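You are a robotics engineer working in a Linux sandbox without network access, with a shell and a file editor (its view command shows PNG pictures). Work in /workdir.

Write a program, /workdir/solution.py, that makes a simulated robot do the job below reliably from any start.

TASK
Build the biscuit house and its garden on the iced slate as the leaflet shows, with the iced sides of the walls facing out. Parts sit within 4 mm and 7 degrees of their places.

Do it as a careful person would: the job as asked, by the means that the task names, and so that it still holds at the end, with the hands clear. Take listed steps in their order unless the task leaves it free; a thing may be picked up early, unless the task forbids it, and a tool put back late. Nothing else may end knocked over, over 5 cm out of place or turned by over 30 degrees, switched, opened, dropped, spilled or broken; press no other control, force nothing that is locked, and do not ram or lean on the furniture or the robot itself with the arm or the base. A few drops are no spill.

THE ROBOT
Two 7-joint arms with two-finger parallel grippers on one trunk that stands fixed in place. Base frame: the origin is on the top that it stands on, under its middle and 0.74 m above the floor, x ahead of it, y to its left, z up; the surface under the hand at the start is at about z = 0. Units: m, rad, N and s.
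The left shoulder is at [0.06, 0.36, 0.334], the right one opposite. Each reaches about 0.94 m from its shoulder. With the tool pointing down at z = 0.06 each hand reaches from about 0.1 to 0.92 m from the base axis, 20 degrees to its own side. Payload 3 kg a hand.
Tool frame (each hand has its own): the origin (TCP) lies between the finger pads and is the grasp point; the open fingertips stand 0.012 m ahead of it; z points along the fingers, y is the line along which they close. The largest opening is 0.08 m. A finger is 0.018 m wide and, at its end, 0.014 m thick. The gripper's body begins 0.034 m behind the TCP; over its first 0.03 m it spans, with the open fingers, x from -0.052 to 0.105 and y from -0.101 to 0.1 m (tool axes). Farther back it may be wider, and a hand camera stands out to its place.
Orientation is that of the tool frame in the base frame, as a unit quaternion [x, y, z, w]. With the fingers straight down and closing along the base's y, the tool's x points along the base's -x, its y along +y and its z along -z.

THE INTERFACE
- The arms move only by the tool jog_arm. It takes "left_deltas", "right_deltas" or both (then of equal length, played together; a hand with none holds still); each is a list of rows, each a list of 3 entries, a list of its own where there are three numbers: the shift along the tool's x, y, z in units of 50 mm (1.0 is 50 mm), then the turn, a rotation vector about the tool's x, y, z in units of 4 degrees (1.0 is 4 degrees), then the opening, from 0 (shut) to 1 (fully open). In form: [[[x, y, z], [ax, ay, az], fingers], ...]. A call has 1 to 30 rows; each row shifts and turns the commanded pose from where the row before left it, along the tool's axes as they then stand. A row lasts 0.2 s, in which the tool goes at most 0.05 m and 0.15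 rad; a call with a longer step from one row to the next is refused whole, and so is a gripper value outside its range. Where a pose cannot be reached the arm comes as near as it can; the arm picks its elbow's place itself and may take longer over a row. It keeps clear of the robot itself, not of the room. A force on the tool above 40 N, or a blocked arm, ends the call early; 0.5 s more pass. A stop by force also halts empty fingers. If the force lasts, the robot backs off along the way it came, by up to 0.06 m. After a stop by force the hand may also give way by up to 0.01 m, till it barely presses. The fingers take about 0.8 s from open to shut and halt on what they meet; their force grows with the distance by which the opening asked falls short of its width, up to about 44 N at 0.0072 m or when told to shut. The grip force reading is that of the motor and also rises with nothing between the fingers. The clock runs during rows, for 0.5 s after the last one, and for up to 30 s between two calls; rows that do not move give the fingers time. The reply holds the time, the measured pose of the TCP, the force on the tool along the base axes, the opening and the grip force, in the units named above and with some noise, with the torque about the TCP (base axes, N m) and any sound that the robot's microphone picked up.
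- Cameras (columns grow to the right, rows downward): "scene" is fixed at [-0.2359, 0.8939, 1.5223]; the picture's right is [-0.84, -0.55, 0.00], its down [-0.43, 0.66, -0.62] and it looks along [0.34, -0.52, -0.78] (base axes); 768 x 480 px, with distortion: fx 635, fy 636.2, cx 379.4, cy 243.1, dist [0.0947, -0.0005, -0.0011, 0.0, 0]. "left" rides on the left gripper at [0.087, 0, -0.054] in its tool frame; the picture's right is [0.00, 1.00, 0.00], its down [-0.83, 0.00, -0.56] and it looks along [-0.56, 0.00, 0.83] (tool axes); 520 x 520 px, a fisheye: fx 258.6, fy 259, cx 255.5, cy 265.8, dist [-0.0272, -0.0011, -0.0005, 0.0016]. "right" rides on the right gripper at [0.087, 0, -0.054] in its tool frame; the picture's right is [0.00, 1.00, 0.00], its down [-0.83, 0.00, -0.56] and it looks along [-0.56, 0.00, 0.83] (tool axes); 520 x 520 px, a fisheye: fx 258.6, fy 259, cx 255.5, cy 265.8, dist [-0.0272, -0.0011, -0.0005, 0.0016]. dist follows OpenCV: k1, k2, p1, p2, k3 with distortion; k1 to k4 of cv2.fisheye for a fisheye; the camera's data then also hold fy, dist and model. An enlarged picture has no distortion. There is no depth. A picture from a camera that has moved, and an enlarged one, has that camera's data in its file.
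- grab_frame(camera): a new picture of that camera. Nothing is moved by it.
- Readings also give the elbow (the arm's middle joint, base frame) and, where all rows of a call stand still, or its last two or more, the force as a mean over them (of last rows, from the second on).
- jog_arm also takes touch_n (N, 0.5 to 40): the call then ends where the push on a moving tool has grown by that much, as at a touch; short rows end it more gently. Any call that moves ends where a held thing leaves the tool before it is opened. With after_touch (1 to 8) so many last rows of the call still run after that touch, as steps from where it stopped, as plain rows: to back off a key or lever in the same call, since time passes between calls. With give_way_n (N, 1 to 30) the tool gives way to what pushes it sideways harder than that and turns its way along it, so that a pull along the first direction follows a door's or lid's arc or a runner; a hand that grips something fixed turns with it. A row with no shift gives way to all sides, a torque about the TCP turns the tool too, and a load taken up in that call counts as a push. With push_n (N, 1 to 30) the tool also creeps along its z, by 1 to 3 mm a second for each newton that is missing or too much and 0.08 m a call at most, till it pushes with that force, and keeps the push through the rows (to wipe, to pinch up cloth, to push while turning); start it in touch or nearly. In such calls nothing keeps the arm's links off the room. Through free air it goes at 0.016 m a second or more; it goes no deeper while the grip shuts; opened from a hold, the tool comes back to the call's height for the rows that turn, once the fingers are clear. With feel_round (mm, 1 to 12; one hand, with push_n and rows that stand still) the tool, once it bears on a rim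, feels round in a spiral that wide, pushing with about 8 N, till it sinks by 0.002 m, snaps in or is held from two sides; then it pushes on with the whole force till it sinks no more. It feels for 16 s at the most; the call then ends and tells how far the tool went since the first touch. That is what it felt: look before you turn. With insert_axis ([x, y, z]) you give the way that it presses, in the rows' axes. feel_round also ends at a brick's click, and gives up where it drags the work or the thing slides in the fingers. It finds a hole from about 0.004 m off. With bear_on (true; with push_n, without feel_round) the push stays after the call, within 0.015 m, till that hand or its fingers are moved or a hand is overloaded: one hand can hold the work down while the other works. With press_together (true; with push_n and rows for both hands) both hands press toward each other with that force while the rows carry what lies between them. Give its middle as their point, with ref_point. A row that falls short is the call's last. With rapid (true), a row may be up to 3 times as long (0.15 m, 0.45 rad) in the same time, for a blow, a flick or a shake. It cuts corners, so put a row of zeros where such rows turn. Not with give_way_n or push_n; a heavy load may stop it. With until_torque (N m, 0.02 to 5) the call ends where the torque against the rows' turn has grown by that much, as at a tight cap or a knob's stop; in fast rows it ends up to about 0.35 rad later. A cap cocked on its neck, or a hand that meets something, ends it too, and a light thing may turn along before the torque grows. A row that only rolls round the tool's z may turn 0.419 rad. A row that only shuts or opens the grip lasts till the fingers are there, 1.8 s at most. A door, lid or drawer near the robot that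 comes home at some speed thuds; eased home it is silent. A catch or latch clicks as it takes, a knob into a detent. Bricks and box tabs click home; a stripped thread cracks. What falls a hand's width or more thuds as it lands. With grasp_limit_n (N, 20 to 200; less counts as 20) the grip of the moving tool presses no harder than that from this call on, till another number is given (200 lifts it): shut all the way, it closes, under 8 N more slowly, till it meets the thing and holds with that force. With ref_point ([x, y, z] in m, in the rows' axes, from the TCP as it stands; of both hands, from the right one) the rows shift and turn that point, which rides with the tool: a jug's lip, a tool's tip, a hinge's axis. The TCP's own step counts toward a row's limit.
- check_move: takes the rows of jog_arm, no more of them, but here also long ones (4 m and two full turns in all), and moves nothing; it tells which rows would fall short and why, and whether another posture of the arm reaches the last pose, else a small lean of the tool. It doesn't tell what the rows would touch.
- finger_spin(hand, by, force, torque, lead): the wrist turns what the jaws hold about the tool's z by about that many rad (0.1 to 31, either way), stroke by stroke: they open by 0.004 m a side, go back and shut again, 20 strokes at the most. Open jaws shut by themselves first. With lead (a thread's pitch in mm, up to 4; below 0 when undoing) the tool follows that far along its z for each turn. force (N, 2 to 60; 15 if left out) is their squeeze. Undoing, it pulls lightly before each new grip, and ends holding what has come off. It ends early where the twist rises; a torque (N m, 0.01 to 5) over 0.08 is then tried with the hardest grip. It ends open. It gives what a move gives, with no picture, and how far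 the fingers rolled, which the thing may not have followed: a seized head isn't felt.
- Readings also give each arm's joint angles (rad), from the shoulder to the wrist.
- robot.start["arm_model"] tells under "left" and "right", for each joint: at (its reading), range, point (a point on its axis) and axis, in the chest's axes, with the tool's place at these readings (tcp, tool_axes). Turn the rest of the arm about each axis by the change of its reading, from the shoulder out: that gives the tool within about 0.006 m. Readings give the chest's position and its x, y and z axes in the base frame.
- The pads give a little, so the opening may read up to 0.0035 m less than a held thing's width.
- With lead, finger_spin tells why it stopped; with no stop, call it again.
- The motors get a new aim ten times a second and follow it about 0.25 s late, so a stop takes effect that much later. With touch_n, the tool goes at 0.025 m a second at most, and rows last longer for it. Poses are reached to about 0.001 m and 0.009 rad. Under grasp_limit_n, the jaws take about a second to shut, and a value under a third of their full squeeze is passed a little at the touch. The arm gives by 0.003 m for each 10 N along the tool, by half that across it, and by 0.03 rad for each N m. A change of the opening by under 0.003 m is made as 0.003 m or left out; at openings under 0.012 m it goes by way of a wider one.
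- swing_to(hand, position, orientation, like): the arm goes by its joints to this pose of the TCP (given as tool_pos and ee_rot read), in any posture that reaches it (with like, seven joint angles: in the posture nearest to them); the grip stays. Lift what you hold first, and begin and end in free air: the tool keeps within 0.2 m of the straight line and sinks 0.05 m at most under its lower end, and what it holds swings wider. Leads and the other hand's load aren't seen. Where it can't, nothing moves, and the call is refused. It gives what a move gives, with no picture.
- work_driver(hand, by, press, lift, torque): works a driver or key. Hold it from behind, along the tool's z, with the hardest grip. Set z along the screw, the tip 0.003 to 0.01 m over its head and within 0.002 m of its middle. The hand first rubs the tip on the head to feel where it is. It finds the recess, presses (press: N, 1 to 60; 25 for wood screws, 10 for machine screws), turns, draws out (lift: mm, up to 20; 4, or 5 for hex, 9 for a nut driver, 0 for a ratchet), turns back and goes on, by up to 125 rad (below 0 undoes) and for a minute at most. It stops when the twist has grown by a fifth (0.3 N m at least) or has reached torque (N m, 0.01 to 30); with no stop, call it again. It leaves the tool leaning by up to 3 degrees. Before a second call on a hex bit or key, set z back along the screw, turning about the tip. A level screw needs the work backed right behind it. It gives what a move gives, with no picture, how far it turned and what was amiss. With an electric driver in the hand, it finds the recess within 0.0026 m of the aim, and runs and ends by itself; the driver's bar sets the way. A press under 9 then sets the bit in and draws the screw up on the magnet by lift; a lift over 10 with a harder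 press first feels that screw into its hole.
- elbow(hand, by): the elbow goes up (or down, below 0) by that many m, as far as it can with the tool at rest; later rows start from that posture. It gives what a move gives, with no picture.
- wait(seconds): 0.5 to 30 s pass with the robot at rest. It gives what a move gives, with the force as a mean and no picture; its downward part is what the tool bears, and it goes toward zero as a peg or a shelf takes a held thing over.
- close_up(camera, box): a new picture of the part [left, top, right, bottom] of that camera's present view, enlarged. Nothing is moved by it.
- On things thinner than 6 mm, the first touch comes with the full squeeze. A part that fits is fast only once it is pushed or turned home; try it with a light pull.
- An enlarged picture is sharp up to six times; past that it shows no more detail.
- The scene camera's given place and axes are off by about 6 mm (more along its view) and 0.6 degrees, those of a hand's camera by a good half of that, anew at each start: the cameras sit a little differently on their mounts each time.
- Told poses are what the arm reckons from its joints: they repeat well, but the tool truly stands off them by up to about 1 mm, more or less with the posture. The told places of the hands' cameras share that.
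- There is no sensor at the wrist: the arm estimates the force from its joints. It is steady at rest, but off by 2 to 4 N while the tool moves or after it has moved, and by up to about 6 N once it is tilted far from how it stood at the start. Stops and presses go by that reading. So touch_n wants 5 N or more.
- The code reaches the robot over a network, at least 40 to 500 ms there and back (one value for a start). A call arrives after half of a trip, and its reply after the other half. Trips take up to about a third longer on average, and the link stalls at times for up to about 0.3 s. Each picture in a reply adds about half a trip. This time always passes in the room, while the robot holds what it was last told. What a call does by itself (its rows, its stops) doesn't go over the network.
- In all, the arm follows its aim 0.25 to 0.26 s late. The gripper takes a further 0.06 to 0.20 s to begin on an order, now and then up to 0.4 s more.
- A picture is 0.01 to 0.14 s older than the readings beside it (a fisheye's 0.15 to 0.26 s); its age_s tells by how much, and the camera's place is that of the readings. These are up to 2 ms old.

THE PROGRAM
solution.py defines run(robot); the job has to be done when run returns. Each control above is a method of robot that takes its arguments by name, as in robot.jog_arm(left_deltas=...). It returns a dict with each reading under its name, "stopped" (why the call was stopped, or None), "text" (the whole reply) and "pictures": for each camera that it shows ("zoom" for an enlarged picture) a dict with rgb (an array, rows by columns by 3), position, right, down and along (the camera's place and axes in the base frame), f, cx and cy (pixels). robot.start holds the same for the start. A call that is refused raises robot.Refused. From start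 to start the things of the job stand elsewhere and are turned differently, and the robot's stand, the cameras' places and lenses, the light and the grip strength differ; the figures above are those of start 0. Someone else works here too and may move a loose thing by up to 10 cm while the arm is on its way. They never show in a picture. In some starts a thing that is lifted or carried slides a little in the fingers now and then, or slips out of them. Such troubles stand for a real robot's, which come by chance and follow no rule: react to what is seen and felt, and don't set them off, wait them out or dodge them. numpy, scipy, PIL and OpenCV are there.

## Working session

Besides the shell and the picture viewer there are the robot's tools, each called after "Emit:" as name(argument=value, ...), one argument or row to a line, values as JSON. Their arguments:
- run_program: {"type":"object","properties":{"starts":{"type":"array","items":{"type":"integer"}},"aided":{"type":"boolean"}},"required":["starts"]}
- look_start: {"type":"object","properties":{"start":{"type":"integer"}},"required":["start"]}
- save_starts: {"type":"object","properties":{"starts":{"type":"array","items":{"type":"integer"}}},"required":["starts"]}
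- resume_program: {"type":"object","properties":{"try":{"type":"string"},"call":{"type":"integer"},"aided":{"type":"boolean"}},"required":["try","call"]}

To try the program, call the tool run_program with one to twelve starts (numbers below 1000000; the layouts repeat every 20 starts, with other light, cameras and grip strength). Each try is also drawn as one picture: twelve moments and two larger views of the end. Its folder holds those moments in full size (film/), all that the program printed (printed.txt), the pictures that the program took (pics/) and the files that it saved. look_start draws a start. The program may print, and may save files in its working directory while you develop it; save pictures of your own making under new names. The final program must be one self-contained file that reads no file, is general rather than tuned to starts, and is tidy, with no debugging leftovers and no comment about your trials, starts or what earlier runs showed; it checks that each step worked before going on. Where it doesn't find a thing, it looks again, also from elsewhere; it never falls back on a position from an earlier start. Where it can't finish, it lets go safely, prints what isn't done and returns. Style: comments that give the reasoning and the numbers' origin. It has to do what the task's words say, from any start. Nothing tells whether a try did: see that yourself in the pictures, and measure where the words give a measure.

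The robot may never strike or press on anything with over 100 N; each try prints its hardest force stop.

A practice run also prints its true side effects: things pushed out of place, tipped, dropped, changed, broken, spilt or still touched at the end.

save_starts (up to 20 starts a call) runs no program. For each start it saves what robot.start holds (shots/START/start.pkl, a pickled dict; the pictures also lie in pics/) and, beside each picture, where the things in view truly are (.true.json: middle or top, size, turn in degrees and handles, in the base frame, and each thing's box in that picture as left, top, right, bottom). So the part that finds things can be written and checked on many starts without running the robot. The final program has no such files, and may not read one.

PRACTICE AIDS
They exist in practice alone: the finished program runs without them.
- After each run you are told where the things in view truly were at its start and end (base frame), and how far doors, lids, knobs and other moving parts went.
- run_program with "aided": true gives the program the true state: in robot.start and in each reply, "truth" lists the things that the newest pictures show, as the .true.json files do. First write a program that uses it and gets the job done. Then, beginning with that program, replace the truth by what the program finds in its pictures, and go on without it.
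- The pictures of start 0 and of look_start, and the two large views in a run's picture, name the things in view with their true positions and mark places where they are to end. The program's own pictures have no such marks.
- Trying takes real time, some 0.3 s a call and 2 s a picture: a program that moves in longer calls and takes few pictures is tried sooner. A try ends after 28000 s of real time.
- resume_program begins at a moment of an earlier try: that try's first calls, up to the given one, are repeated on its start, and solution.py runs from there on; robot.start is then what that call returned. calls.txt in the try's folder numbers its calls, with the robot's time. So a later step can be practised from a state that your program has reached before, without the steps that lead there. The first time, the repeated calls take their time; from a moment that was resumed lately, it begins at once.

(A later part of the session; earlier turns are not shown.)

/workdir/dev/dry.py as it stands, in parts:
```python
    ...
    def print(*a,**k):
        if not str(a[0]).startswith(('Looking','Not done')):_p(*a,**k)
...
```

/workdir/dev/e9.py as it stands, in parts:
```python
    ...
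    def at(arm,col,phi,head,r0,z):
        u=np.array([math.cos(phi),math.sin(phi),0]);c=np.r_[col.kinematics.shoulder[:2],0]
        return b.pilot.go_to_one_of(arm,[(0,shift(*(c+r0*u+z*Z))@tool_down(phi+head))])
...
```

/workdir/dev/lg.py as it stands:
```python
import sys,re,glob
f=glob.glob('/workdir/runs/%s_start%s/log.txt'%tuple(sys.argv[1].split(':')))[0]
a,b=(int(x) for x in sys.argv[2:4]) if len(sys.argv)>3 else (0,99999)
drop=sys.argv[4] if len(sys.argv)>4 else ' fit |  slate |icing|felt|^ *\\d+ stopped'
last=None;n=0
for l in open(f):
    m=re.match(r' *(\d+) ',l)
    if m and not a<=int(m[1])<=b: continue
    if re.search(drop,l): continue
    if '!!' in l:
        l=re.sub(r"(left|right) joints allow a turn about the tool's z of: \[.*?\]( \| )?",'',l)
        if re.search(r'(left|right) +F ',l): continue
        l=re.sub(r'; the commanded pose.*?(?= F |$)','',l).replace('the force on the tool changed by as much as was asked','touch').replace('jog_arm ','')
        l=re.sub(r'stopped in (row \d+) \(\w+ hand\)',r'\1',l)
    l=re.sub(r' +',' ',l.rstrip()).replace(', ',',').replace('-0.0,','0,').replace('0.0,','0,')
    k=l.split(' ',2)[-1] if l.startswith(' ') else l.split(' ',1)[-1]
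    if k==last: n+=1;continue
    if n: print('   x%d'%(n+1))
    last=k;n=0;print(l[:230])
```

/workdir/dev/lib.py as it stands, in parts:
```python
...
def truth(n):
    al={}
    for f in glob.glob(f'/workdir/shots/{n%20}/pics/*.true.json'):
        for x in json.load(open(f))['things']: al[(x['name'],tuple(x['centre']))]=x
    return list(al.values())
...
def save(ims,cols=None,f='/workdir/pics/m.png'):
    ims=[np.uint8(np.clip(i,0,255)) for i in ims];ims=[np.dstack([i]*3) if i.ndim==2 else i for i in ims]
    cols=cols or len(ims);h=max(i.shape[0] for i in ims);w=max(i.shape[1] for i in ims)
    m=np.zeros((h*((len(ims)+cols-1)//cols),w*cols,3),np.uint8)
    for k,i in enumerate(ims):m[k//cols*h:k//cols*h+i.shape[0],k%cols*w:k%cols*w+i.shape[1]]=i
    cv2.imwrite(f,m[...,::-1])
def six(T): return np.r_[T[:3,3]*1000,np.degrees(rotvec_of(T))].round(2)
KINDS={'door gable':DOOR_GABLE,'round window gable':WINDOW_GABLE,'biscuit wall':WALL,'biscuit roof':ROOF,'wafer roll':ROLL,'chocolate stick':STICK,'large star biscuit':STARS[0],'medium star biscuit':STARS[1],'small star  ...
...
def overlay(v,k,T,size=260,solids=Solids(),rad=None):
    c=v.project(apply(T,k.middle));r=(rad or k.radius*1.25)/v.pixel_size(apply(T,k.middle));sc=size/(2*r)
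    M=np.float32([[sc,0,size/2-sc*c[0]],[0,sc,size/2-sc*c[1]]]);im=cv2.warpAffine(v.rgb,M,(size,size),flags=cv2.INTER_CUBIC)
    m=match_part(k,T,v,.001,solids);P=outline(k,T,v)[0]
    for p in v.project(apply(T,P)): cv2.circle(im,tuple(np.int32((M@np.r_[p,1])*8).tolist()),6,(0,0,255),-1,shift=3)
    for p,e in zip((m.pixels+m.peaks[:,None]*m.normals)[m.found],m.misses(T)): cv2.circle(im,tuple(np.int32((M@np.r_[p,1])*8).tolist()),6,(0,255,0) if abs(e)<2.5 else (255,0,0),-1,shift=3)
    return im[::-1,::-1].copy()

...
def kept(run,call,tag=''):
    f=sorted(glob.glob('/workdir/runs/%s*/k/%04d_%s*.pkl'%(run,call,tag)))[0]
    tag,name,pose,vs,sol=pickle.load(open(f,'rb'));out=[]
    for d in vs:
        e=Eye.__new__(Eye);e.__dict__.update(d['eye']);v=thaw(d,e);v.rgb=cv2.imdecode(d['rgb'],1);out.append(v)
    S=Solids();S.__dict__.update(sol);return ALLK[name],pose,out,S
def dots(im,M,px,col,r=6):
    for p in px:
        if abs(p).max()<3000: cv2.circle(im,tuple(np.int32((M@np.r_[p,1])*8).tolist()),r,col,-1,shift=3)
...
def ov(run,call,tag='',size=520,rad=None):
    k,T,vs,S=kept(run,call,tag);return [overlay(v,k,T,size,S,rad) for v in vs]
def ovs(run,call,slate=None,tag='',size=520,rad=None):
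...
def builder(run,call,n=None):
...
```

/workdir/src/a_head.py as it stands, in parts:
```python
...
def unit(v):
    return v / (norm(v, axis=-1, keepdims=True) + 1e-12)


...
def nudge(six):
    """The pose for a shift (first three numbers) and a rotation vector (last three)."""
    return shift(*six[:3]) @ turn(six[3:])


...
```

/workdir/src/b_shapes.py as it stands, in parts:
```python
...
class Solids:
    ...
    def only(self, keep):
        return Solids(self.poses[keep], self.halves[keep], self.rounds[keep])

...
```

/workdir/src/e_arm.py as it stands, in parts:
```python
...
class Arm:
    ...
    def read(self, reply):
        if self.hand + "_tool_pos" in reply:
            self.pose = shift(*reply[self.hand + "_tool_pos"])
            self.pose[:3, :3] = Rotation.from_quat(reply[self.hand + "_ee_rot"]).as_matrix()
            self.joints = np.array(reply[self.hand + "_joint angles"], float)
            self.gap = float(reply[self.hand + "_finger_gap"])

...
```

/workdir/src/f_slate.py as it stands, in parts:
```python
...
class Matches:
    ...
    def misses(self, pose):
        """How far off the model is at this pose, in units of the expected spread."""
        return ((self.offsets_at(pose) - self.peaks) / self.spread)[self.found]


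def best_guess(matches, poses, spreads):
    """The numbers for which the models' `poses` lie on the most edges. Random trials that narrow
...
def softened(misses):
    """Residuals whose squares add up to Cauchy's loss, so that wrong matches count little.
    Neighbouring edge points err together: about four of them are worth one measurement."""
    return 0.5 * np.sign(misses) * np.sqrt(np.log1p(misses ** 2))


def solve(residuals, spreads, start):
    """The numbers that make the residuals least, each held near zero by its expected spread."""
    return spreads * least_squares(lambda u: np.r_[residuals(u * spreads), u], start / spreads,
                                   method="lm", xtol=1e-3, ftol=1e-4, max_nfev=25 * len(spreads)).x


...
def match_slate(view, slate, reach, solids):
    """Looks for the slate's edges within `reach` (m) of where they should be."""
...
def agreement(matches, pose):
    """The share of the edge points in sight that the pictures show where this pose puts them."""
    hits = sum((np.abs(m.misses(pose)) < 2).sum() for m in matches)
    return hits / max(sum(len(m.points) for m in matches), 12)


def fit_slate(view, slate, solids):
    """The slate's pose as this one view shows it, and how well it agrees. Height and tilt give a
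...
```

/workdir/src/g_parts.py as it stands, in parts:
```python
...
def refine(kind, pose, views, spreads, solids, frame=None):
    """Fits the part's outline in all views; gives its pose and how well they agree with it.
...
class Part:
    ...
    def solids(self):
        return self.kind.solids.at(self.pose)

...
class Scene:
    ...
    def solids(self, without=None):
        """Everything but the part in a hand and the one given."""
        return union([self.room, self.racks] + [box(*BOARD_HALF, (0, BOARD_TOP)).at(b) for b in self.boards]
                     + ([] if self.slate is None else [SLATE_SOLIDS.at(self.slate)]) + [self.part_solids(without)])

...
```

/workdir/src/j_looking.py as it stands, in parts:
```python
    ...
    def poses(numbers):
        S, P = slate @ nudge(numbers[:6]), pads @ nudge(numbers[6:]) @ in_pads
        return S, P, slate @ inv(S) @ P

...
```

```bash
cd /workdir; export OMP_NUM_THREADS=1; python dev/lg.py 016:13 276 372 'fit |slate ' | cut -c1-210 | head -60; grep -h SLIP runs/01[4-6]*/log.txt | cut -c1-150
```

```text
 278 confirm roof 0.69 0.96 [0.5 -1.0 1.0 -0.6 -0.3 -0.1]
 283 grip 0.0163 0.018 [0.3 -0.0 0.7 -0.1 -0.3 -0.3]
 287 watcher True [28.8 -175.8 135.6 0.0 0.0 0.0]
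 290 held [(283,0.82),(249,0.69),(113,0.9)] [0.5,-0.4,0.3,0,-0.1,-0.2,-0.7,-1.2,1.6,-0.5,-1.8,1.2]
 294 held [(195,0.66),(251,0.71),(281,0.39)] [0.9,-0.5,0.2,0,-0.1,-0.1,0,0.1,-0.5,-0.3,-0.1,-0.2]
 294 held [(193,0.64),(248,0.71),(280,0.54)] [0.2,-0.4,1.0,0.1,-0.3,-0.1,0.6,2.3,0,2.4,-0.1,-0.9]
   x2
 297 held [(207,0.66),(249,0.71),(279,0.52)] [0,-0.7,0.5,0.2,-0.3,-0.1,0,0,0.3,0.2,0,0.0]
 297 held [(207,0.69),(250,0.66),(278,0.67)] [0.2,-0.7,0.2,0.1,-0.2,-0.1,0,0.9,0.8,2.5,0.9,0.3]
   x2
 304 held [(169,0.72),(249,0.69),(270,0.57)] [-0.2,-0.5,0.4,0.1,-0.2,0,-0.1,0.1,0.1,0.2,-0.4,0.1]
 304 held [(168,0.72),(244,0.67),(267,0.66)] [0.1,-0.6,0,0.1,-0.1,-0.1,-0.1,1.1,0.5,2.3,0.3,0.2]
   x2
 304 seated roof [-0.3 0.4 0.3 -0.3 0.3 -0.1]
 309 loose 0.63 0.68 [3.3 0.1 -0.7 -0.9 2.5 -0.5]
 309 remeasure roof 0.63 [3.1 1.2 -0.0 0.5 1.4 0.1]
 309 JUDGE roof [3.1 1.2 -0.0 0.5 1.4 0.1] [0.0033 0.0254] False
 309 == FILL roof clock 492.4 real 1185
 309 MEND roof [0.0033 0.0254] ('left',np.float64(0.19),'[0.0 -0.0 20.5 180.0 -0.0 -0.0]')
 315 confirm roof 0.59 0.88 [-0.6 -0.7 0.2 -0.3 -3.2 -0.4]
 320 grip 0.0163 0.018 [0.5 0.8 -0.6 -0.0 -0.0 -0.2]
 322 watcher True [32.3 -192.8 109.1 0.0 0.0 0.0]
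 325 held [(151,0.68),(271,0.63),(290,0.77)] [-3.0,-1.3,-0.6,0.3,0.1,-0.3,-1.2,-0.2,1.5,-0.5,-2.5,0.4]
 328 held [(151,0.68),(288,0.65),(286,0.76)] [-3.0,-1.3,-1.1,0.2,0.1,-0.1,0.3,0,0.4,0,0.1,0.0]
 328 held [(151,0.69),(288,0.65),(286,0.76)] [-3.0,-1.3,-1.1,0.2,0.1,-0.1,0.3,0,0.4,0,0.1,0.0]
 335 held [(151,0.66),(288,0.73),(302,0.8)] [-4.3,-1.2,-0.7,0.2,0,-0.2,-1.1,0.1,0.6,-0.3,-0.6,-0.4]
 335 held [(152,0.64),(277,0.66),(299,0.82)] [-4.0,-1.2,-0.6,0.2,0.1,-0.2,-0.9,0,0.4,-0.3,-0.5,-0.3]
 335 seated roof [0.2 -0.4 0.1 -0.7 0.6 0.4]
 340 loose 0.64 0.64 [3.9 -1.4 -0.4 -0.5 -0.7 -0.5]
 340 remeasure roof 0.64 [3.8 -1.4 -0.4 -0.5 -0.6 -0.4]
 340 JUDGE roof [3.8 -1.4 -0.4 -0.5 -0.6 -0.4] [0.0041 0.0158] False
 340 == FILL roof clock 531.2 real 1269
 340 MEND roof [0.0041 0.0158] ('left',np.float64(0.18),'[-0.0 -0.0 20.5 0.0 180.0 0.0]')
 347 confirm roof 0.75 0.95 [5.3 -0.5 1.7 -0.1 0.7 -0.1]
 350 grip 0.0161 0.018 [-0.1 -0.1 0.1 -0.1 -0.1 -0.0]
 351 watcher True [-37.8 -209.5 215.8 0.0 0.0 0.0]
 354 held [(254,0.8),(293,0.72),(290,0.51)] [-0.2,-2.3,-0.9,-0.2,0.1,-0.3,-0.1,-1.0,2.2,-1.0,0,-0.4]
 354 held [(217,0.84),(295,0.59),(298,0.76)] [0.2,-2.0,-0.2,0,0.1,-0.2,-0.3,-0.7,-1.3,1.7,0.1,1.8]
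 355 !! left row 16: touch F [-0.5,1.1,-0.6] gap 0.0159
 355 stopped left stopped in row 16 (left hand): the force on the tool changed by as much as was asked; the commanded pose now lies on the row's line,as far along as the tool got [ 0.0029 -0.0012 -0.0036]
 357 held [(367,0.85),(287,0.13),(283,0.16)] [0.1,-1.5,0,-0.2,0,-0.1,-0.6,0.1,-0.5,-0.1,1.1,-0.4]
 357 held [(365,0.85),(306,0.19),(283,0.25)] [0.1,-1.5,0,-0.2,0.1,-0.1,1.1,0.7,-0.8,-0.4,8.6,4.0]
 357 held [(372,0.84),(269,0.2),(147,0.37)] [0.2,-1.5,0,-0.2,0.1,-0.1,1.5,0.5,-0.5,0.2,-0.9,2.0]
 358 !! left row 7: touch F [-2.5,-1.8,-1.9] gap 0.0159
 358 stopped left stopped in row 7 (left hand): the force on the tool changed by as much as was asked; the commanded pose now lies on the row's line,as far along as the tool got [ 0.0034 -0.0022 -0.0026]
 360 held [(335,0.93),(295,0.13),(291,0.12)] [0.3,-0.9,0.1,-0.3,0.1,-0.1,-0.9,0,-0.4,0,0.8,-0.3]
 360 held [(337,0.93),(289,0.15),(327,0.25)] [0.3,-0.9,0.1,-0.2,0.2,-0.1,2.0,1.3,-1.3,0.1,12.9,-0.2]
 360 held [(350,0.92),(88,0.25),(137,0.53)] [0.4,-0.9,0.2,-0.3,0.2,-0.2,0.4,-0.2,1.0,0,3.3,1.0]
 361 !! left row 15: touch F [-2.3,0.2,-1.3] gap 0.014
 361 stopped left stopped in row 15 (left hand): the force on the tool changed by as much as was asked; the commanded pose now lies on the row's line,as far along as the tool got [-0.0019 -0.0026 0.0021]
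 363 held [(244,0.89),(125,0.04),(158,0.25)] [-0.5,-1.2,0.6,-0.1,0.1,-0.1,-0.2,0,-0.2,0,0.4,0.1]
 363 held [(239,0.9),(266,0.14),(172,0.26)] [-0.2,-1.2,0.6,-0.1,0.2,-0.1,0.3,-0.2,1.7,-2.0,-6.3,5.0]
 363 held [(227,0.95),(340,0.12),(188,0.13)] [-0.4,-1.2,0.6,-0.1,0.1,-0.1,-1.9,-0.4,-0.9,0.6,-0.3,0.4]
 364 SLIP at jog_arm left [299.4 81.9 101.9 92.7 -113.9 -45.6] other [240.7 -125.9 302.5 -111.5 133.1 7.7] clock 572.8
 364 TROUBLE it slipped out of the fingers
 101 SLIP at jog_arm right [396.0 401.2 178.5 -122.3 122.1 11.1] other [275.2 783.0 450.2 -93.1 151.6 1.8] clock 186.9
 253 SLIP at jog_arm left [419.3 -164.4 152.2 0.2 -179.9 0.2] other [407.6 -506.7 470.7 35.2 174.1 -0.7] clock 408.2
 364 SLIP at jog_arm left [299.4 81.9 101.9 92.7 -113.9 -45.6] other [240.7 -125.9 302.5 -111.5 133.1 7.7] clock 572.8
 200 SLIP at jog_arm left [393.1 174.2 176.7 121.8 -122.4 10.7] other [314.1 -391.8 218.9 -123.0 103.7 28.9] clock 376.4
 220 SLIP at jog_arm right [386.1 273.4 241.0 125.9 -128.5 -0.7] other [407.9 507.3 470.7 -35.2 174.2 0.7] clock 378.8
```

```bash
cd /workdir; export OMP_NUM_THREADS=1; cat > dev/t52.py <<'E'
exec(open('/workdir/dev/lib.py').read())
r='016_start13'
save(ov(r,304,'gauge',400,.1)+ov(r,309,'rem',400,.1)+ov(r,340,'rem',400,.1)+ov(r,347,'conf',400,.1)+ov(r,354,'gauge',400,.1)[1:],4)
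E
python dev/t52.py; python dev/lg.py 016:13 100 276 'fit |slate |held|loose|watcher|confirm|grip|icing' | cut -c1-150 | grep -i "judge\|trouble\|slip\|!!"
```

```text
 121 JUDGE door gable [-0.4 -0.5 -0.5 -0.9 0.2 -0.8] [0.0006 0.0214] True
 142 JUDGE round window gable [0.2 -0.0 -0.5 -0.1 0.0 -0.3] [0.0005 0.0056] True
 142 JUDGE door gable [0.1 0.1 -0.3 -0.3 0.0 -0.4] [0.0004 0.0087] True
 178 JUDGE wall [-0.0 0.0 -0.7 0.5 -0.0 -0.1] [0.0008 0.0097] True
 209 JUDGE wall [-0.2 -0.0 0.1 -1.0 0.2 -0.1] [0.0005 0.0183] True
 225 !! swing_to right stopped (right hand): the force on the tool passed its limit at 40 N (the readings are from after the stop) F [1.4,0,-2.4] gap 
 226 TROUBLE the right arm was stopped on its way
 240 JUDGE round window gable [0.2 -0.1 -0.3 -0.4 -0.1 -0.1] [0.0004 0.0074] True
 240 JUDGE door gable [0.1 -0.5 -0.2 -0.1 0.2 -0.0] [0.0006 0.0035] True
 240 JUDGE wall [0.3 -0.0 0.1 0.1 0.1 -0.1] [0.0004 0.0042] True
 240 JUDGE wall [0.5 0.2 0.3 -0.5 -0.2 0.2] [0.0007 0.0106] True
```

View /workdir/pics/m.png

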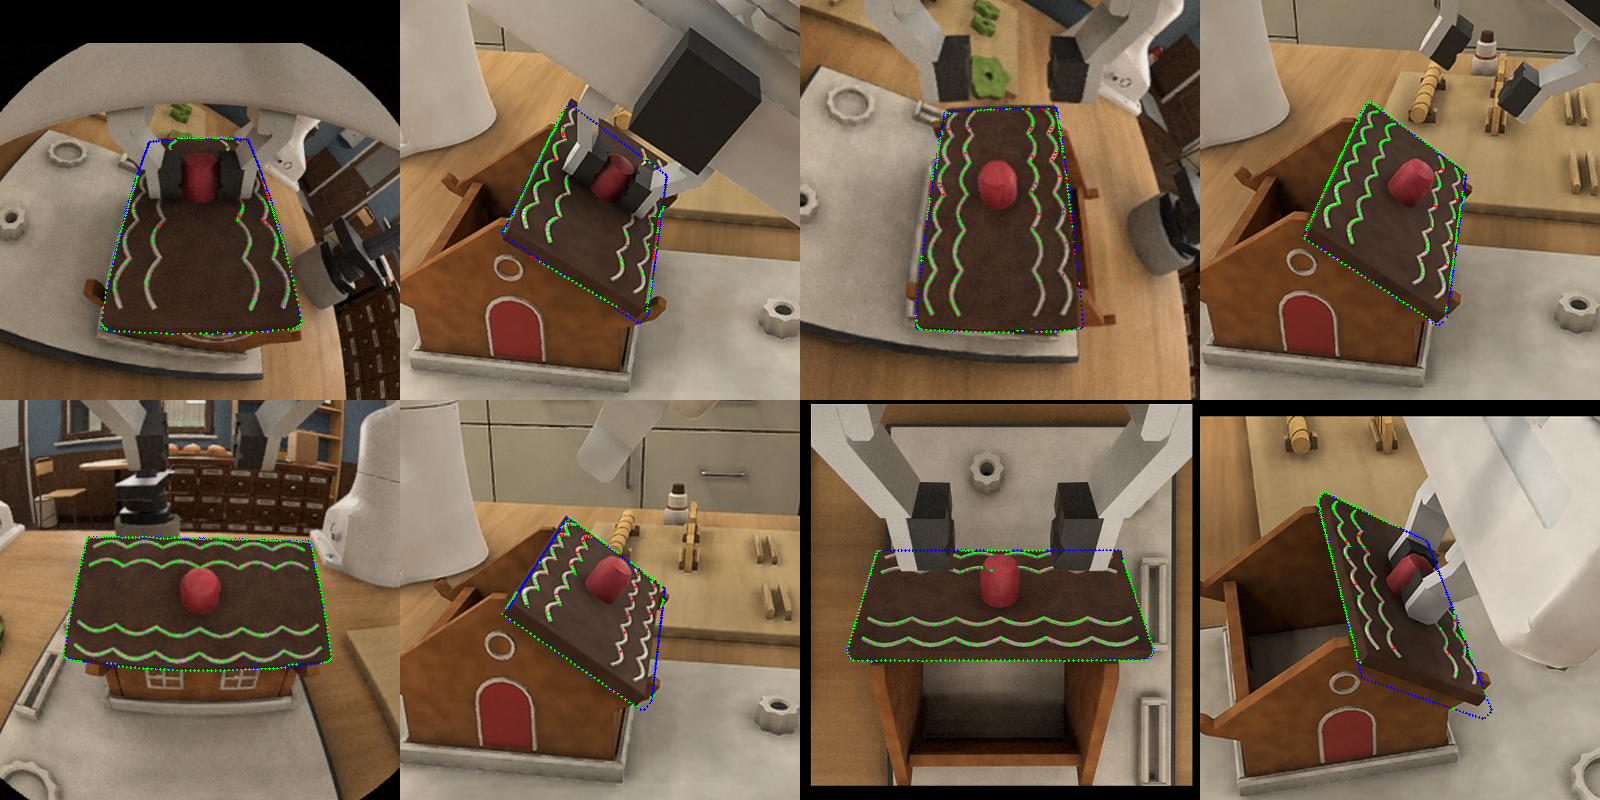

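```bash
cd /workdir; export OMP_NUM_THREADS=1; cat > dev/t53.py <<'E'
exec(open('/workdir/dev/lib.py').read())
import collections
d=collections.defaultdict(lambda:collections.defaultdict(list))
for n in range(20):
    for x in truth(n):
        if x['name'] in KINDS or 'slate' in x['name']: d[x['name']][tuple(x['size'])].append(n)
for k,v in d.items(): print(k,{s:sorted(set(n)) if len(set(n))<9 else len(set(n)) for s,n in v.items()})
E
python dev/t53.py | cut -c1-400; for s in 3 4 5 6 10 16; do python dev/lg.py 016:$s 0 400 | grep -A1 "remeasure roof\|watcher" | grep "remeasure roof" | cut -c1-70 | tr '\n' ' '; echo; done
```

```text
iced slate {(0.26, 0.2, 0.028): 20}
door gable {(0.14, 0.007, 0.088): 20}
biscuit wall {(0.092, 0.007, 0.052): 20}
biscuit roof {(0.07, 0.132, 0.026): 20}
biscuit fence {(0.05, 0.006, 0.032): 20}
round window gable {(0.14, 0.007, 0.088): 20}
wafer roll {(0.014, 0.12, 0.014): 20}
sugar snowman {(0.027, 0.027, 0.048): 15}
chocolate stick {(0.008, 0.008, 0.072): 20}
large star biscuit {(0.05, 0.05, 0.011): 20}
medium star biscuit {(0.042, 0.042, 0.011): 20}
small star biscuit {(0.033, 0.033, 0.011): 20}
tiny star biscuit {(0.025, 0.025, 0.011): 19}
meringue tip {(0.02, 0.02, 0.033): [2, 4, 11, 13, 15, 16]}
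 290 remeasure roof 0.9 [-0.6 -0.3 0.2 0.7 -0.2 0.1]  323 remeasure roof 0.7 [0.4 2.7 0.1 -0.2 0.3 0.6]  341 remeasure roof 0.85 [-0.2 -0.2 0.4 0.2 -0.1 0.2]  341 remeasure roof 0.77 [0.1 1.0 -0.1 0.1 0.1 0.4]  363 remeasure roof 0.86 [-0.2 -0.0 0.5 0.2 -0.1 0.3]  363 remeasure roof 0.76 [-0.0 2.2 0.2 0.0 -0.1 0.4] 
 368 remeasure roof 0.89 [0.3 -1.0 1.0 0.1 0.1 -0.1] 
 251 remeasure roof 0.74 [-0.7 1.0 0.9 -0.3 -0.1 -0.2]  296 remeasure roof 0.76 [-0.1 -1.0 -0.1 0.0 0.6 0.1]  314 remeasure roof 0.83 [-0.6 0.8 0.8 0.1 -0.1 -0.1]  314 remeasure roof 0.85 [0.5 -0.6 -0.1 -0.1 0.7 -0.0]  331 remeasure roof 0.84 [-0.5 0.9 0.6 0.0 0.0 -0.1]  331 remeasure roof 0.86 [0.2 -0.7 -0.2 -0.0 0.4 -0.1]  381 remeasure roof 0.84 [-0.5 0.9 0.6 0.0 0.0 -0.1]  381 remeasure roof 0.86 [0.2 -0.7 -0.2 -0.0 0.3 -0.1] 
 282 remeasure roof 0.76 [-0.3 -1.0 -0.2 0.7 0.2 -0.5]  317 remeasure roof 0.84 [-0.4 0.1 0.1 -1.0 0.0 0.3]  338 remeasure roof 0.76 [-0.1 0.6 0.1 -0.0 -0.0 -0.2]  338 remeasure roof 0.75 [-0.3 -0.3 0.1 -0.3 0.6 0.2]  362 remeasure roof 0.81 [0.0 0.9 0.5 -0.2 -0.0 -0.1]  362 remeasure roof 0.76 [-0.0 -0.8 0.3 -0.0 0.7 -0.0] 
 263 remeasure roof 0.92 [0.3 -0.6 0.5 0.2 -0.0 -0.1]  300 remeasure roof 0.91 [0.8 0.9 1.8 -0.6 -1.7 0.0]  319 remeasure roof 0.81 [0.6 -0.9 0.7 0.2 0.1 -0.0]  319 remeasure roof 0.81 [-0.4 0.5 0.5 -0.0 -0.6 -0.1]  338 remeasure roof 0.8 [0.4 -0.8 0.6 0.1 0.0 -0.0]  338 remeasure roof 0.8 [-0.3 0.5 0.5 -0.0 -0.4 -0.1]  392 remeasure roof 0.8 [0.4 -0.8 0.6 0.1 0.0 -0.1]  392 remeasure roof 0.81 [-0.3 0.5 0.5 0.0 -0.4 -0.1] 
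 280 remeasure roof 0.75 [-1.2 0.3 0.8 -0.2 0.4 0.2]  320 remeasure roof 0.81 [0.2 -0.4 0.0 -0.5 -0.8 -0.0]  338 remeasure roof 0.74 [-0.3 0.8 0.7 0.0 -0.0 0.0]  338 remeasure roof 0.77 [-0.3 -0.4 -0.0 -0.1 0.2 -0.0]  357 remeasure roof 0.74 [-0.3 0.7 0.5 0.1 0.0 -0.0]  357 remeasure roof 0.76 [-0.1 -0.5 -0.1 -0.0 -0.1 0.0] 
```

```bash
cd /workdir; export OMP_NUM_THREADS=1; cat > dev/t52.py <<'E'
exec(open('/workdir/dev/lib.py').read())
r='016_start13';ims=[]
for c,tag in((290,'gauge'),(304,'gauge'),(309,'rem'),(335,'gauge'),(340,'rem')):
    k,T,vs,S=kept(r,c,tag)
    for v in vs:
        P,a=refine(k,T,[v],[.005]*3+[.1]*3,S);P,a=refine(k,P,[v],[.005]*3+[.1]*3,S)
        print(c,round(a,2),six(inv(T)@P),'sight',(unit(T[:3,3]-v.position)@T[:3,:3]).round(2),round(norm(T[:3,3]-v.position),3))
        if c in(309,340):ims.append(overlay(v,k,P,400,S,.09))
print([six(v.eye.correction) for v in vs])
save(ims,4)
E
python dev/t52.py; grep calibrated runs/016_start13/log.txt
```

```text
290 0.83 [ 0.7  -1.58 -0.42  0.13  0.61  0.84] sight [-0.02 -0.75 -0.66] 0.117
290 0.96 [ 0.99 -0.43 -1.86 -1.66 -0.08 -1.05] sight [-0.08  0.99 -0.12] 0.277
304 0.86 [-0.42 -2.29 -0.28  0.32 -2.32  0.07] sight [ 0.01 -0.75 -0.67] 0.117
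304 0.91 [ 0.96 13.33 -3.65  5.3  -2.83  0.98] sight [ 0.18  0.86 -0.48] 0.322
309 0.85 [ 0.49 -1.99 -1.73 -2.13  0.25 -0.35] sight [ 0.06 -0.54 -0.84] 0.164
309 0.9 [ 0.64  5.93 -2.79  0.41 -0.74  0.19] sight [ 0.2   0.85 -0.49] 0.324
335 0.79 [-1.04 -0.69 -0.38  0.34  0.47  0.36] sight [-0.74  0.04 -0.68] 0.12
335 0.94 [ 1.24  8.82 -3.4   0.83 -0.88  0.41] sight [ 0.13  0.92 -0.38] 0.321
340 0.98 [ 0.19 -0.02  0.34 -0.05 -0.31  0.03] sight [-0.38  0.02 -0.93] 0.14
340 0.96 [-1.7   6.06 -2.16  0.6   0.52  0.14] sight [ 0.12  0.91 -0.39] 0.321
[array([ 2.93, -2.79, -1.56,  0.2 , -0.38,  0.22]), array([ 1.43,  0.28, -0.23, -0.18, -0.09,  0.  ])]
  28 calibrated left [0.89 0.91 0.96] [0.2924 0.0596 0.    ] 1.2
  56 calibrated right [0.94 0.94 0.95] [ 0.2921  0.0599 -0.    ] 1.44
```

View /workdir/pics/m.png

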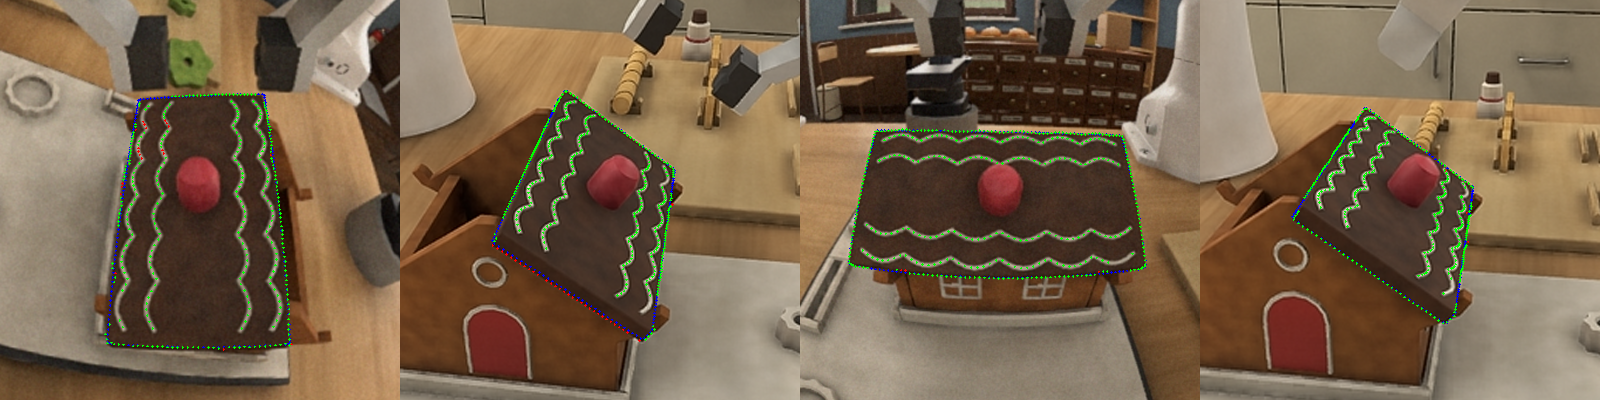

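```bash
cd /workdir; export OMP_NUM_THREADS=1; cat src/f_slate.py | sed -n 1,150p; python dev/lg.py 016:13 286 352 | grep " slate" | cut -c1-80
```

```text
# ---------------------------------------------------------------- fitting models to edges

def edge_normals(view, points, tangents, outward):
    """The pixels of edge points, and the edge's outward normals in the picture."""
    pixels = view.project(points)
    normals = unit(view.project(points + 1e-4 * tangents) - pixels)[:, ::-1] * [1, -1]
    return pixels, normals * np.sign(((view.project(points + 1e-4 * outward) - pixels) * normals).sum(1))[:, None]


def profiles(view, image, points, tangents, outward, reach):
    """The image across each edge point, from inside to outside, averaged a little along the edge.
    Gives the points' pixels, their normals, the offsets along those, and the values there."""
    pixels, normals = edge_normals(view, points, tangents, outward)
    along = normals[:, ::-1] * [1, -1]
    offsets = np.arange(-math.ceil(reach) - 3, math.ceil(reach) + 3.1, 0.5)
    spots = (pixels[:, None, None] + offsets[:, None, None] * normals[:, None, None]
             + np.arange(-2, 3)[:, None] * along[:, None, None])
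    return pixels, normals, offsets, sample(image, spots).mean(2)


def slope(values):
    """The rise over 1.5 px along each profile."""
    kernel = np.float32([[-1, -2, -2, 0, 2, 2, 1]]) / 5
    return cv2.filter2D(values, -1, kernel, borderType=cv2.BORDER_REPLICATE)


class Matches:
    """The edge points of a model that one view has in sight, and where it shows them.

    For each point: its place in the model, its pixel and normal at the pose looked at, and the
    strength of the edge at the offsets along that normal, in units of the least that counts.
    The match is the best peak within `reach` pixels, where near ones are preferred.
    """

    def __init__(self, view, pose, points, pixels, normals, offsets, strength, reach):
        self.view, self.points, self.pixels, self.normals = view, points, pixels, normals
        self.offsets, self.strength = offsets, strength
        middle = strength[:, 1:-1]
        is_peak = (middle >= strength[:, :-2]) & (middle > strength[:, 2:]) & (np.abs(offsets[1:-1]) <= reach)
        rated = is_peak * middle * np.exp(-0.5 * (offsets[1:-1] / reach) ** 2)
        rows, best = np.arange(len(rated)), rated.argmax(1)
        a, b, c = (strength[rows, best + i] for i in range(3))
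        self.found = rated[rows, best] > 1
        self.peaks = offsets[best + 1] + 0.25 * np.clip((a - c) / np.minimum(a - 2 * b + c, -1e-9), -1, 1)
        size = norm(apply(pose, points) - view.position, axis=1) / view.lens.focal[0]
        # An edge is good to 0.3 px and the models to 0.25 mm; wide searches are trusted less.
        self.spread = np.sqrt(0.3 ** 2 + (0.00025 / size) ** 2 + (reach / 6) ** 2)

    def offsets_at(self, pose):
        return ((self.view.project(apply(pose, self.points)) - self.pixels) * self.normals).sum(1)

    def misses(self, pose):
        """How far off the model is at this pose, in units of the expected spread."""
        return ((self.offsets_at(pose) - self.peaks) / self.spread)[self.found]


def best_guess(matches, poses, spreads):
    """The numbers for which the models' `poses` lie on the most edges. Random trials that narrow
    down, unlike a descent, don't get caught on a neighbouring edge."""
    chance, guess = np.random.default_rng(0), np.zeros(len(spreads))
    slopes = [np.array([m.offsets_at(poses(0.1 * step)[i]) - m.offsets_at(poses(0 * step)[i])
                        for step in np.diag(spreads)]) * 10 for i, m in enumerate(matches)]
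    for width, blur in ((1.3, 7), (0.7, 5), (0.35, 3), (0.15, 1)):
        trials = np.r_[[guess], guess + width * chance.normal(size=(1500, len(spreads)))]
        scores = -2 * (trials ** 2).sum(1)
        for m, rates in zip(matches, slopes):
            votes = maximum_filter1d(np.maximum(m.strength, 0) / (np.abs(m.strength) + 2), blur)
            columns = np.rint(2 * (trials @ rates - m.offsets[0])).astype(int).clip(0, len(m.offsets) - 1)
            scores += votes[np.arange(len(votes)), columns].sum(1)
        guess = trials[scores.argmax()]
    return guess * spreads


def softened(misses):
    """Residuals whose squares add up to Cauchy's loss, so that wrong matches count little.
    Neighbouring edge points err together: about four of them are worth one measurement."""
    return 0.5 * np.sign(misses) * np.sqrt(np.log1p(misses ** 2))


def solve(residuals, spreads, start):
    """The numbers that make the residuals least, each held near zero by its expected spread."""
    return spreads * least_squares(lambda u: np.r_[residuals(u * spreads), u], start / spreads,
                                   method="lm", xtol=1e-3, ftol=1e-4, max_nfev=25 * len(spreads)).x


# ---------------------------------------------------------------- the slate and the cameras' calibration

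CELL = 0.003
BENCH = np.stack(np.meshgrid(np.arange(0.05, 0.62, CELL), np.arange(-0.64, 0.66, CELL), [0.0],
                             indexing="ij"), -1)[:, :, 0]      # where the hands can work on the table


def from_above(view, image, height):
    """An image of the view laid on the bench at this height, and where that holds."""
    pixels = view.project(BENCH + height * Z)
    return sample(image, pixels), view.is_open(pixels)


def within(x, y, half, grow=0.0, middle=(0, 0)):
    return (np.abs(x - middle[0]) < half[0] + grow) & (np.abs(y - middle[1]) < half[1] + grow)


def match_pattern(image, pattern, turns, radius):
    """For each spot of the bench, how well a pattern of weights fits the image, and at which turn."""
    half = int(radius / CELL)
    u, v = np.mgrid[-half:half + 1, -half:half + 1] * CELL
    padded = cv2.copyMakeBorder(np.float32(image), half, half, half, half, cv2.BORDER_CONSTANT)
    best, yaws = np.full(image.shape, -np.inf), np.zeros(image.shape)
    for yaw in turns:
        c, s = math.cos(yaw), math.sin(yaw)
        scores = cv2.matchTemplate(padded, np.float32(pattern(c * u + s * v, c * v - s * u)), cv2.TM_CCORR)
        best, yaws = np.maximum(best, scores), np.where(scores > best, yaw, yaws)
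    return best, yaws


def best_spot(scores, yaws):
    cell = np.unravel_index(scores.argmax(), scores.shape)
    return planar(*BENCH[cell], yaws[cell])


def slate_pattern(x, y):
    """White icing, a darker band round it, and the house's dark groove, which tells the ends apart."""
    groove = within(x, y, FLOOR_HALF, 0.007, HOUSE) & ~within(x, y, FLOOR_HALF, 0.001, HOUSE)
    icing = within(x, y, ICING_HALF) & ~groove
    band = within(x, y, ICING_HALF, 0.012) & ~within(x, y, ICING_HALF)
    return icing / icing.sum() - 0.7 * band / band.sum() - 0.3 * groove / groove.sum()


def spot_slate(view):
    """The slate's rough pose. Blue light sets the icing off from all the wood."""
    blue, seen = from_above(view, np.float32(view.rgb[..., 2]), ICING_TOP)
    blue = np.where(seen, blue / np.percentile(blue[seen], 95), 0.7)
    return best_spot(*match_pattern(np.minimum(blue, 1) - 0.7, slate_pattern, around(120), 0.18))


def slate_edges(eye):
    """The slate's edges as seen from a point in its frame: points, tangents, outward directions
    and the sign of the step in brightness. A side of slate or icing that faces the eye ends at
    its foot; the house's floor and the fences' slots show by the shade under their top edges."""
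    rectangles = [((0, 0), ICING_HALF, SLATE_TOP, ICING_TOP, -1, 0.005), ((0, 0), SLATE_HALF, 0, SLATE_TOP, 1, 0.005),
                  (HOUSE, FLOOR_HALF, RAIL_TOP, RAIL_TOP, -1, 0.003)]
    rectangles += [(slot, FENCE_SLOT_HALF, FENCE_RAIL_TOP, FENCE_RAIL_TOP, 1, 0.002) for slot in FENCE_SLOTS]
    rows = []
    for centre, half, foot, top, step, spacing in rectangles:
        for outward in (X, Y, -X, -Y):
            tangent = np.cross(Z, outward)
            middle, length = np.r_[centre, 0] + np.r_[half, 0] * outward, np.abs(tangent[:2]) @ half - spacing
            middle += (foot if (eye - middle) @ outward > 0 else top) * Z
            rows += [np.r_[middle + s * tangent, tangent, outward, step]
```

```bash
cd /workdir; export OMP_NUM_THREADS=1; sed -n 151,210p src/f_slate.py; awk '$1>=286 && $1<=354' runs/016_start13/log.txt | grep "  slate" | cut -c1-80; cat > dev/t52.py <<'E'
exec(open('/workdir/dev/lib.py').read())
r='016_start13';ims=[];b,P=builder(r,309);sl=b.scene.slate
for c,tag in((304,'gauge'),(335,'gauge')):
    k,T,vs,S=kept(r,c,tag)
    for v in vs:
        s2,a=fit_slate(v,sl,S.only(S.poses[:,2,3]>.03)+k.solids.at(T));print(c,round(a,2),six(inv(sl)@s2))
    ims+=ovs(r,c,sl,tag,600,.17)
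save(ims[:2],2)
E
python dev/t52.py
```

```text
                     for s in np.linspace(-length, length, int(2 * length / spacing) + 1)]
    return np.split(np.array(rows), [3, 6, 9], 1)


def match_slate(view, slate, reach, solids):
    """Looks for the slate's edges within `reach` (m) of where they should be."""
    points, tangents, outward, step = slate_edges(apply(inv(slate), view.position))
    R = slate[:3, :3].T
    reach = max(1.5, reach / view.pixel_size(slate[:3, 3]))
    pixels, normals, offsets, values = profiles(view, view.rgb.mean(2, dtype=np.float32), apply(slate, points),
                                                tangents @ R, outward @ R, reach)
    seen = view.sees(apply(slate, points), solids)
    return Matches(view, slate, points[seen], pixels[seen], normals[seen], offsets,
                   (slope(values) * step)[seen] / 5, reach)


def agreement(matches, pose):
    """The share of the edge points in sight that the pictures show where this pose puts them."""
    hits = sum((np.abs(m.misses(pose)) < 2).sum() for m in matches)
    return hits / max(sum(len(m.points) for m in matches), 12)


def fit_slate(view, slate, solids):
    """The slate's pose as this one view shows it, and how well it agrees. Height and tilt give a
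    little, since each posture of the arm has its own error of up to 1 mm."""
    spreads = np.array([0.004, 0.004, 0.001, radians(0.15), radians(0.15), radians(1)])
    six = best_guess([match_slate(view, slate, 0.01, solids)], lambda six: [slate @ nudge(six)], spreads)
    for reach in (0.0015, 0.001, 0.0008):
        matches = match_slate(view, slate @ nudge(six), reach, solids)
        six = solve(lambda six: softened(matches.misses(slate @ nudge(six))), spreads, six)
    return slate @ nudge(six), agreement([matches], slate @ nudge(six))


def calibrate(eye, views, slate):
    """Finds the camera's true place on the hand, at which all views agree on the slate's pose;
    gives that pose. The robot's data allow for about 3.5 mm and 0.35 degrees."""
    spreads = np.array([0.003] * 3 + [radians(0.4)] * 3 + [0.02, 0.02, 0.0003, 1e-6, 1e-6, radians(5)])

    def residuals(numbers):
        eye.correction = nudge(numbers[:6])
        return np.concatenate([softened(m.misses(slate @ nudge(numbers[6:])) / 2) for m in matches])

    pose, numbers = slate, 0 * spreads
    for reach in (0.012, 0.007, 0.004, 0.002, 0.0015):
        matches = [match_slate(view, pose, reach, Solids()) for view in views]
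        numbers = solve(residuals, spreads, numbers)
        eye.correction, pose = nudge(numbers[:6]), slate @ nudge(numbers[6:])
    return pose


def white_of(views, slate):
    """The icing's colour. Where the picture is burnt out, its shaded parts still give the hue."""
    spots = apply(slate, np.stack(np.meshgrid(np.linspace(-0.12, 0.12, 120), np.linspace(-0.09, 0.09, 90),
                                              [ICING_TOP]), -1).reshape(-1, 3))
    colours = np.concatenate([sample(np.float32(v.rgb), v.project(spots[v.sees(spots)])) for v in views])
    level = np.median(colours[:, 1])
    unburnt = colours[(colours.max(1) < 245) & (colours[:, 1] > 0.6 * level)]
    return np.float32(level * np.median(unburnt / unburnt[:, 1:2], 0))
 289   slate 0.64 [-0.4 0.3 0.2 0.2 -0.1 0.3]
 293   slate 0.6 [-0.6 0.4 -0.2 0.0 -0.0 0.1]
 296   slate 0.67 [-0.5 0.7 -0.9 -0.1 0.1 0.1]
 303   slate 0.65 [-0.1 0.5 -0.6 -0.2 0.2 0.1]
 308   slate 0.64 [0.2 0.5 -0.4 -0.2 0.1 0.0]
 324   slate 0.68 [0.1 0.5 -0.1 -0.2 0.2 0.1]
 327   slate 0.65 [3.3 1.2 0.5 -0.1 0.1 0.3]
 334   slate 0.64 [3.1 1.3 1.0 -0.1 0.1 0.1]
 339   slate 0.68 [4.2 1.3 0.7 -0.2 0.0 0.1]
 353   slate 0.72 [4.3 2.1 0.1 -0.1 -0.3 0.1]
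304 0.71 [ 0.55 -0.05 -0.56  0.02  0.03 -0.04]
304 0.65 [ 0.09 -0.13 -0.05 -0.07  0.09  0.02]
335 0.69 [ 1.63 -0.37 -1.07 -0.    0.04 -0.56]
335 0.68 [-4.2  -0.84 -0.65 -0.04  0.16 -0.12]
```

View /workdir/pics/m.png

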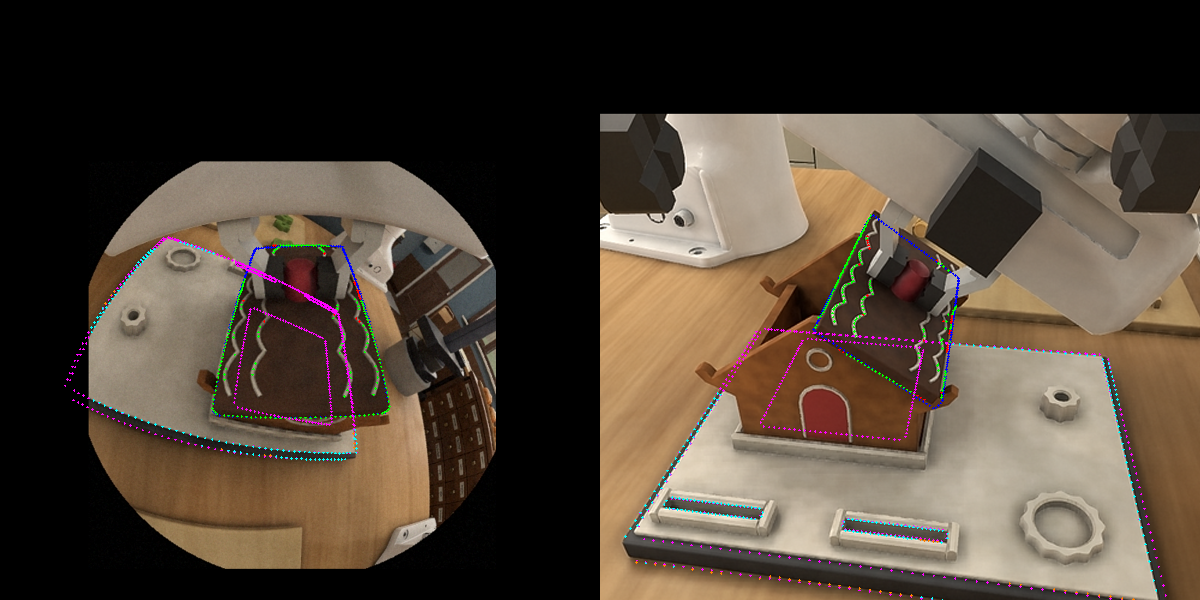

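```bash
cd /workdir; export OMP_NUM_THREADS=1; cat > dev/t52.py <<'E'
exec(open('/workdir/dev/lib.py').read())
r='016_start13';ims=[];b,P=builder(r,309);sl=b.scene.slate
k,T,vs,S=kept(r,304,'gauge');v=vs[1];H=S.only(S.poses[:,2,3]>.03)+k.solids.at(T)
print(v.rgb.shape,v.lens.focal,v.lens.centre,v.lens.bend,v.position)
def draw(sl):
    im=cv2.resize(v.rgb,None,fx=2,fy=2,interpolation=cv2.INTER_CUBIC);M=np.float32([[2,0,.5],[0,2,.5]])
    m=match_slate(v,sl,.0007,H);dots(im,M,m.pixels,(255,0,255),10);return im
sp=np.array([.01,.01,.01,.03,.03,.03]);six_=best_guess([match_slate(v,sl,.01,H)],lambda s:[sl@nudge(s)],sp/3)
for reach in(.003,.002,.0015,.001,.0008):
    m=match_slate(v,sl@nudge(six_),reach,H);six_=solve(lambda s:softened(m.misses(sl@nudge(s))),sp,six_)
print(six(nudge(six_)),agreement([m],sl@nudge(six_)))
save([draw(sl)[::-1,::-1][350:],draw(sl@nudge(six_))[::-1,::-1][350:]],1)
E
python dev/t52.py
```

```text
(520, 520, 3) [470.7 470.7] [254.6 299.2] None [ 0.3277 -0.1892  0.2469]
[ 0.2  -0.18 -0.05 -0.01  0.25  0.04] 0.6239782016348774
```

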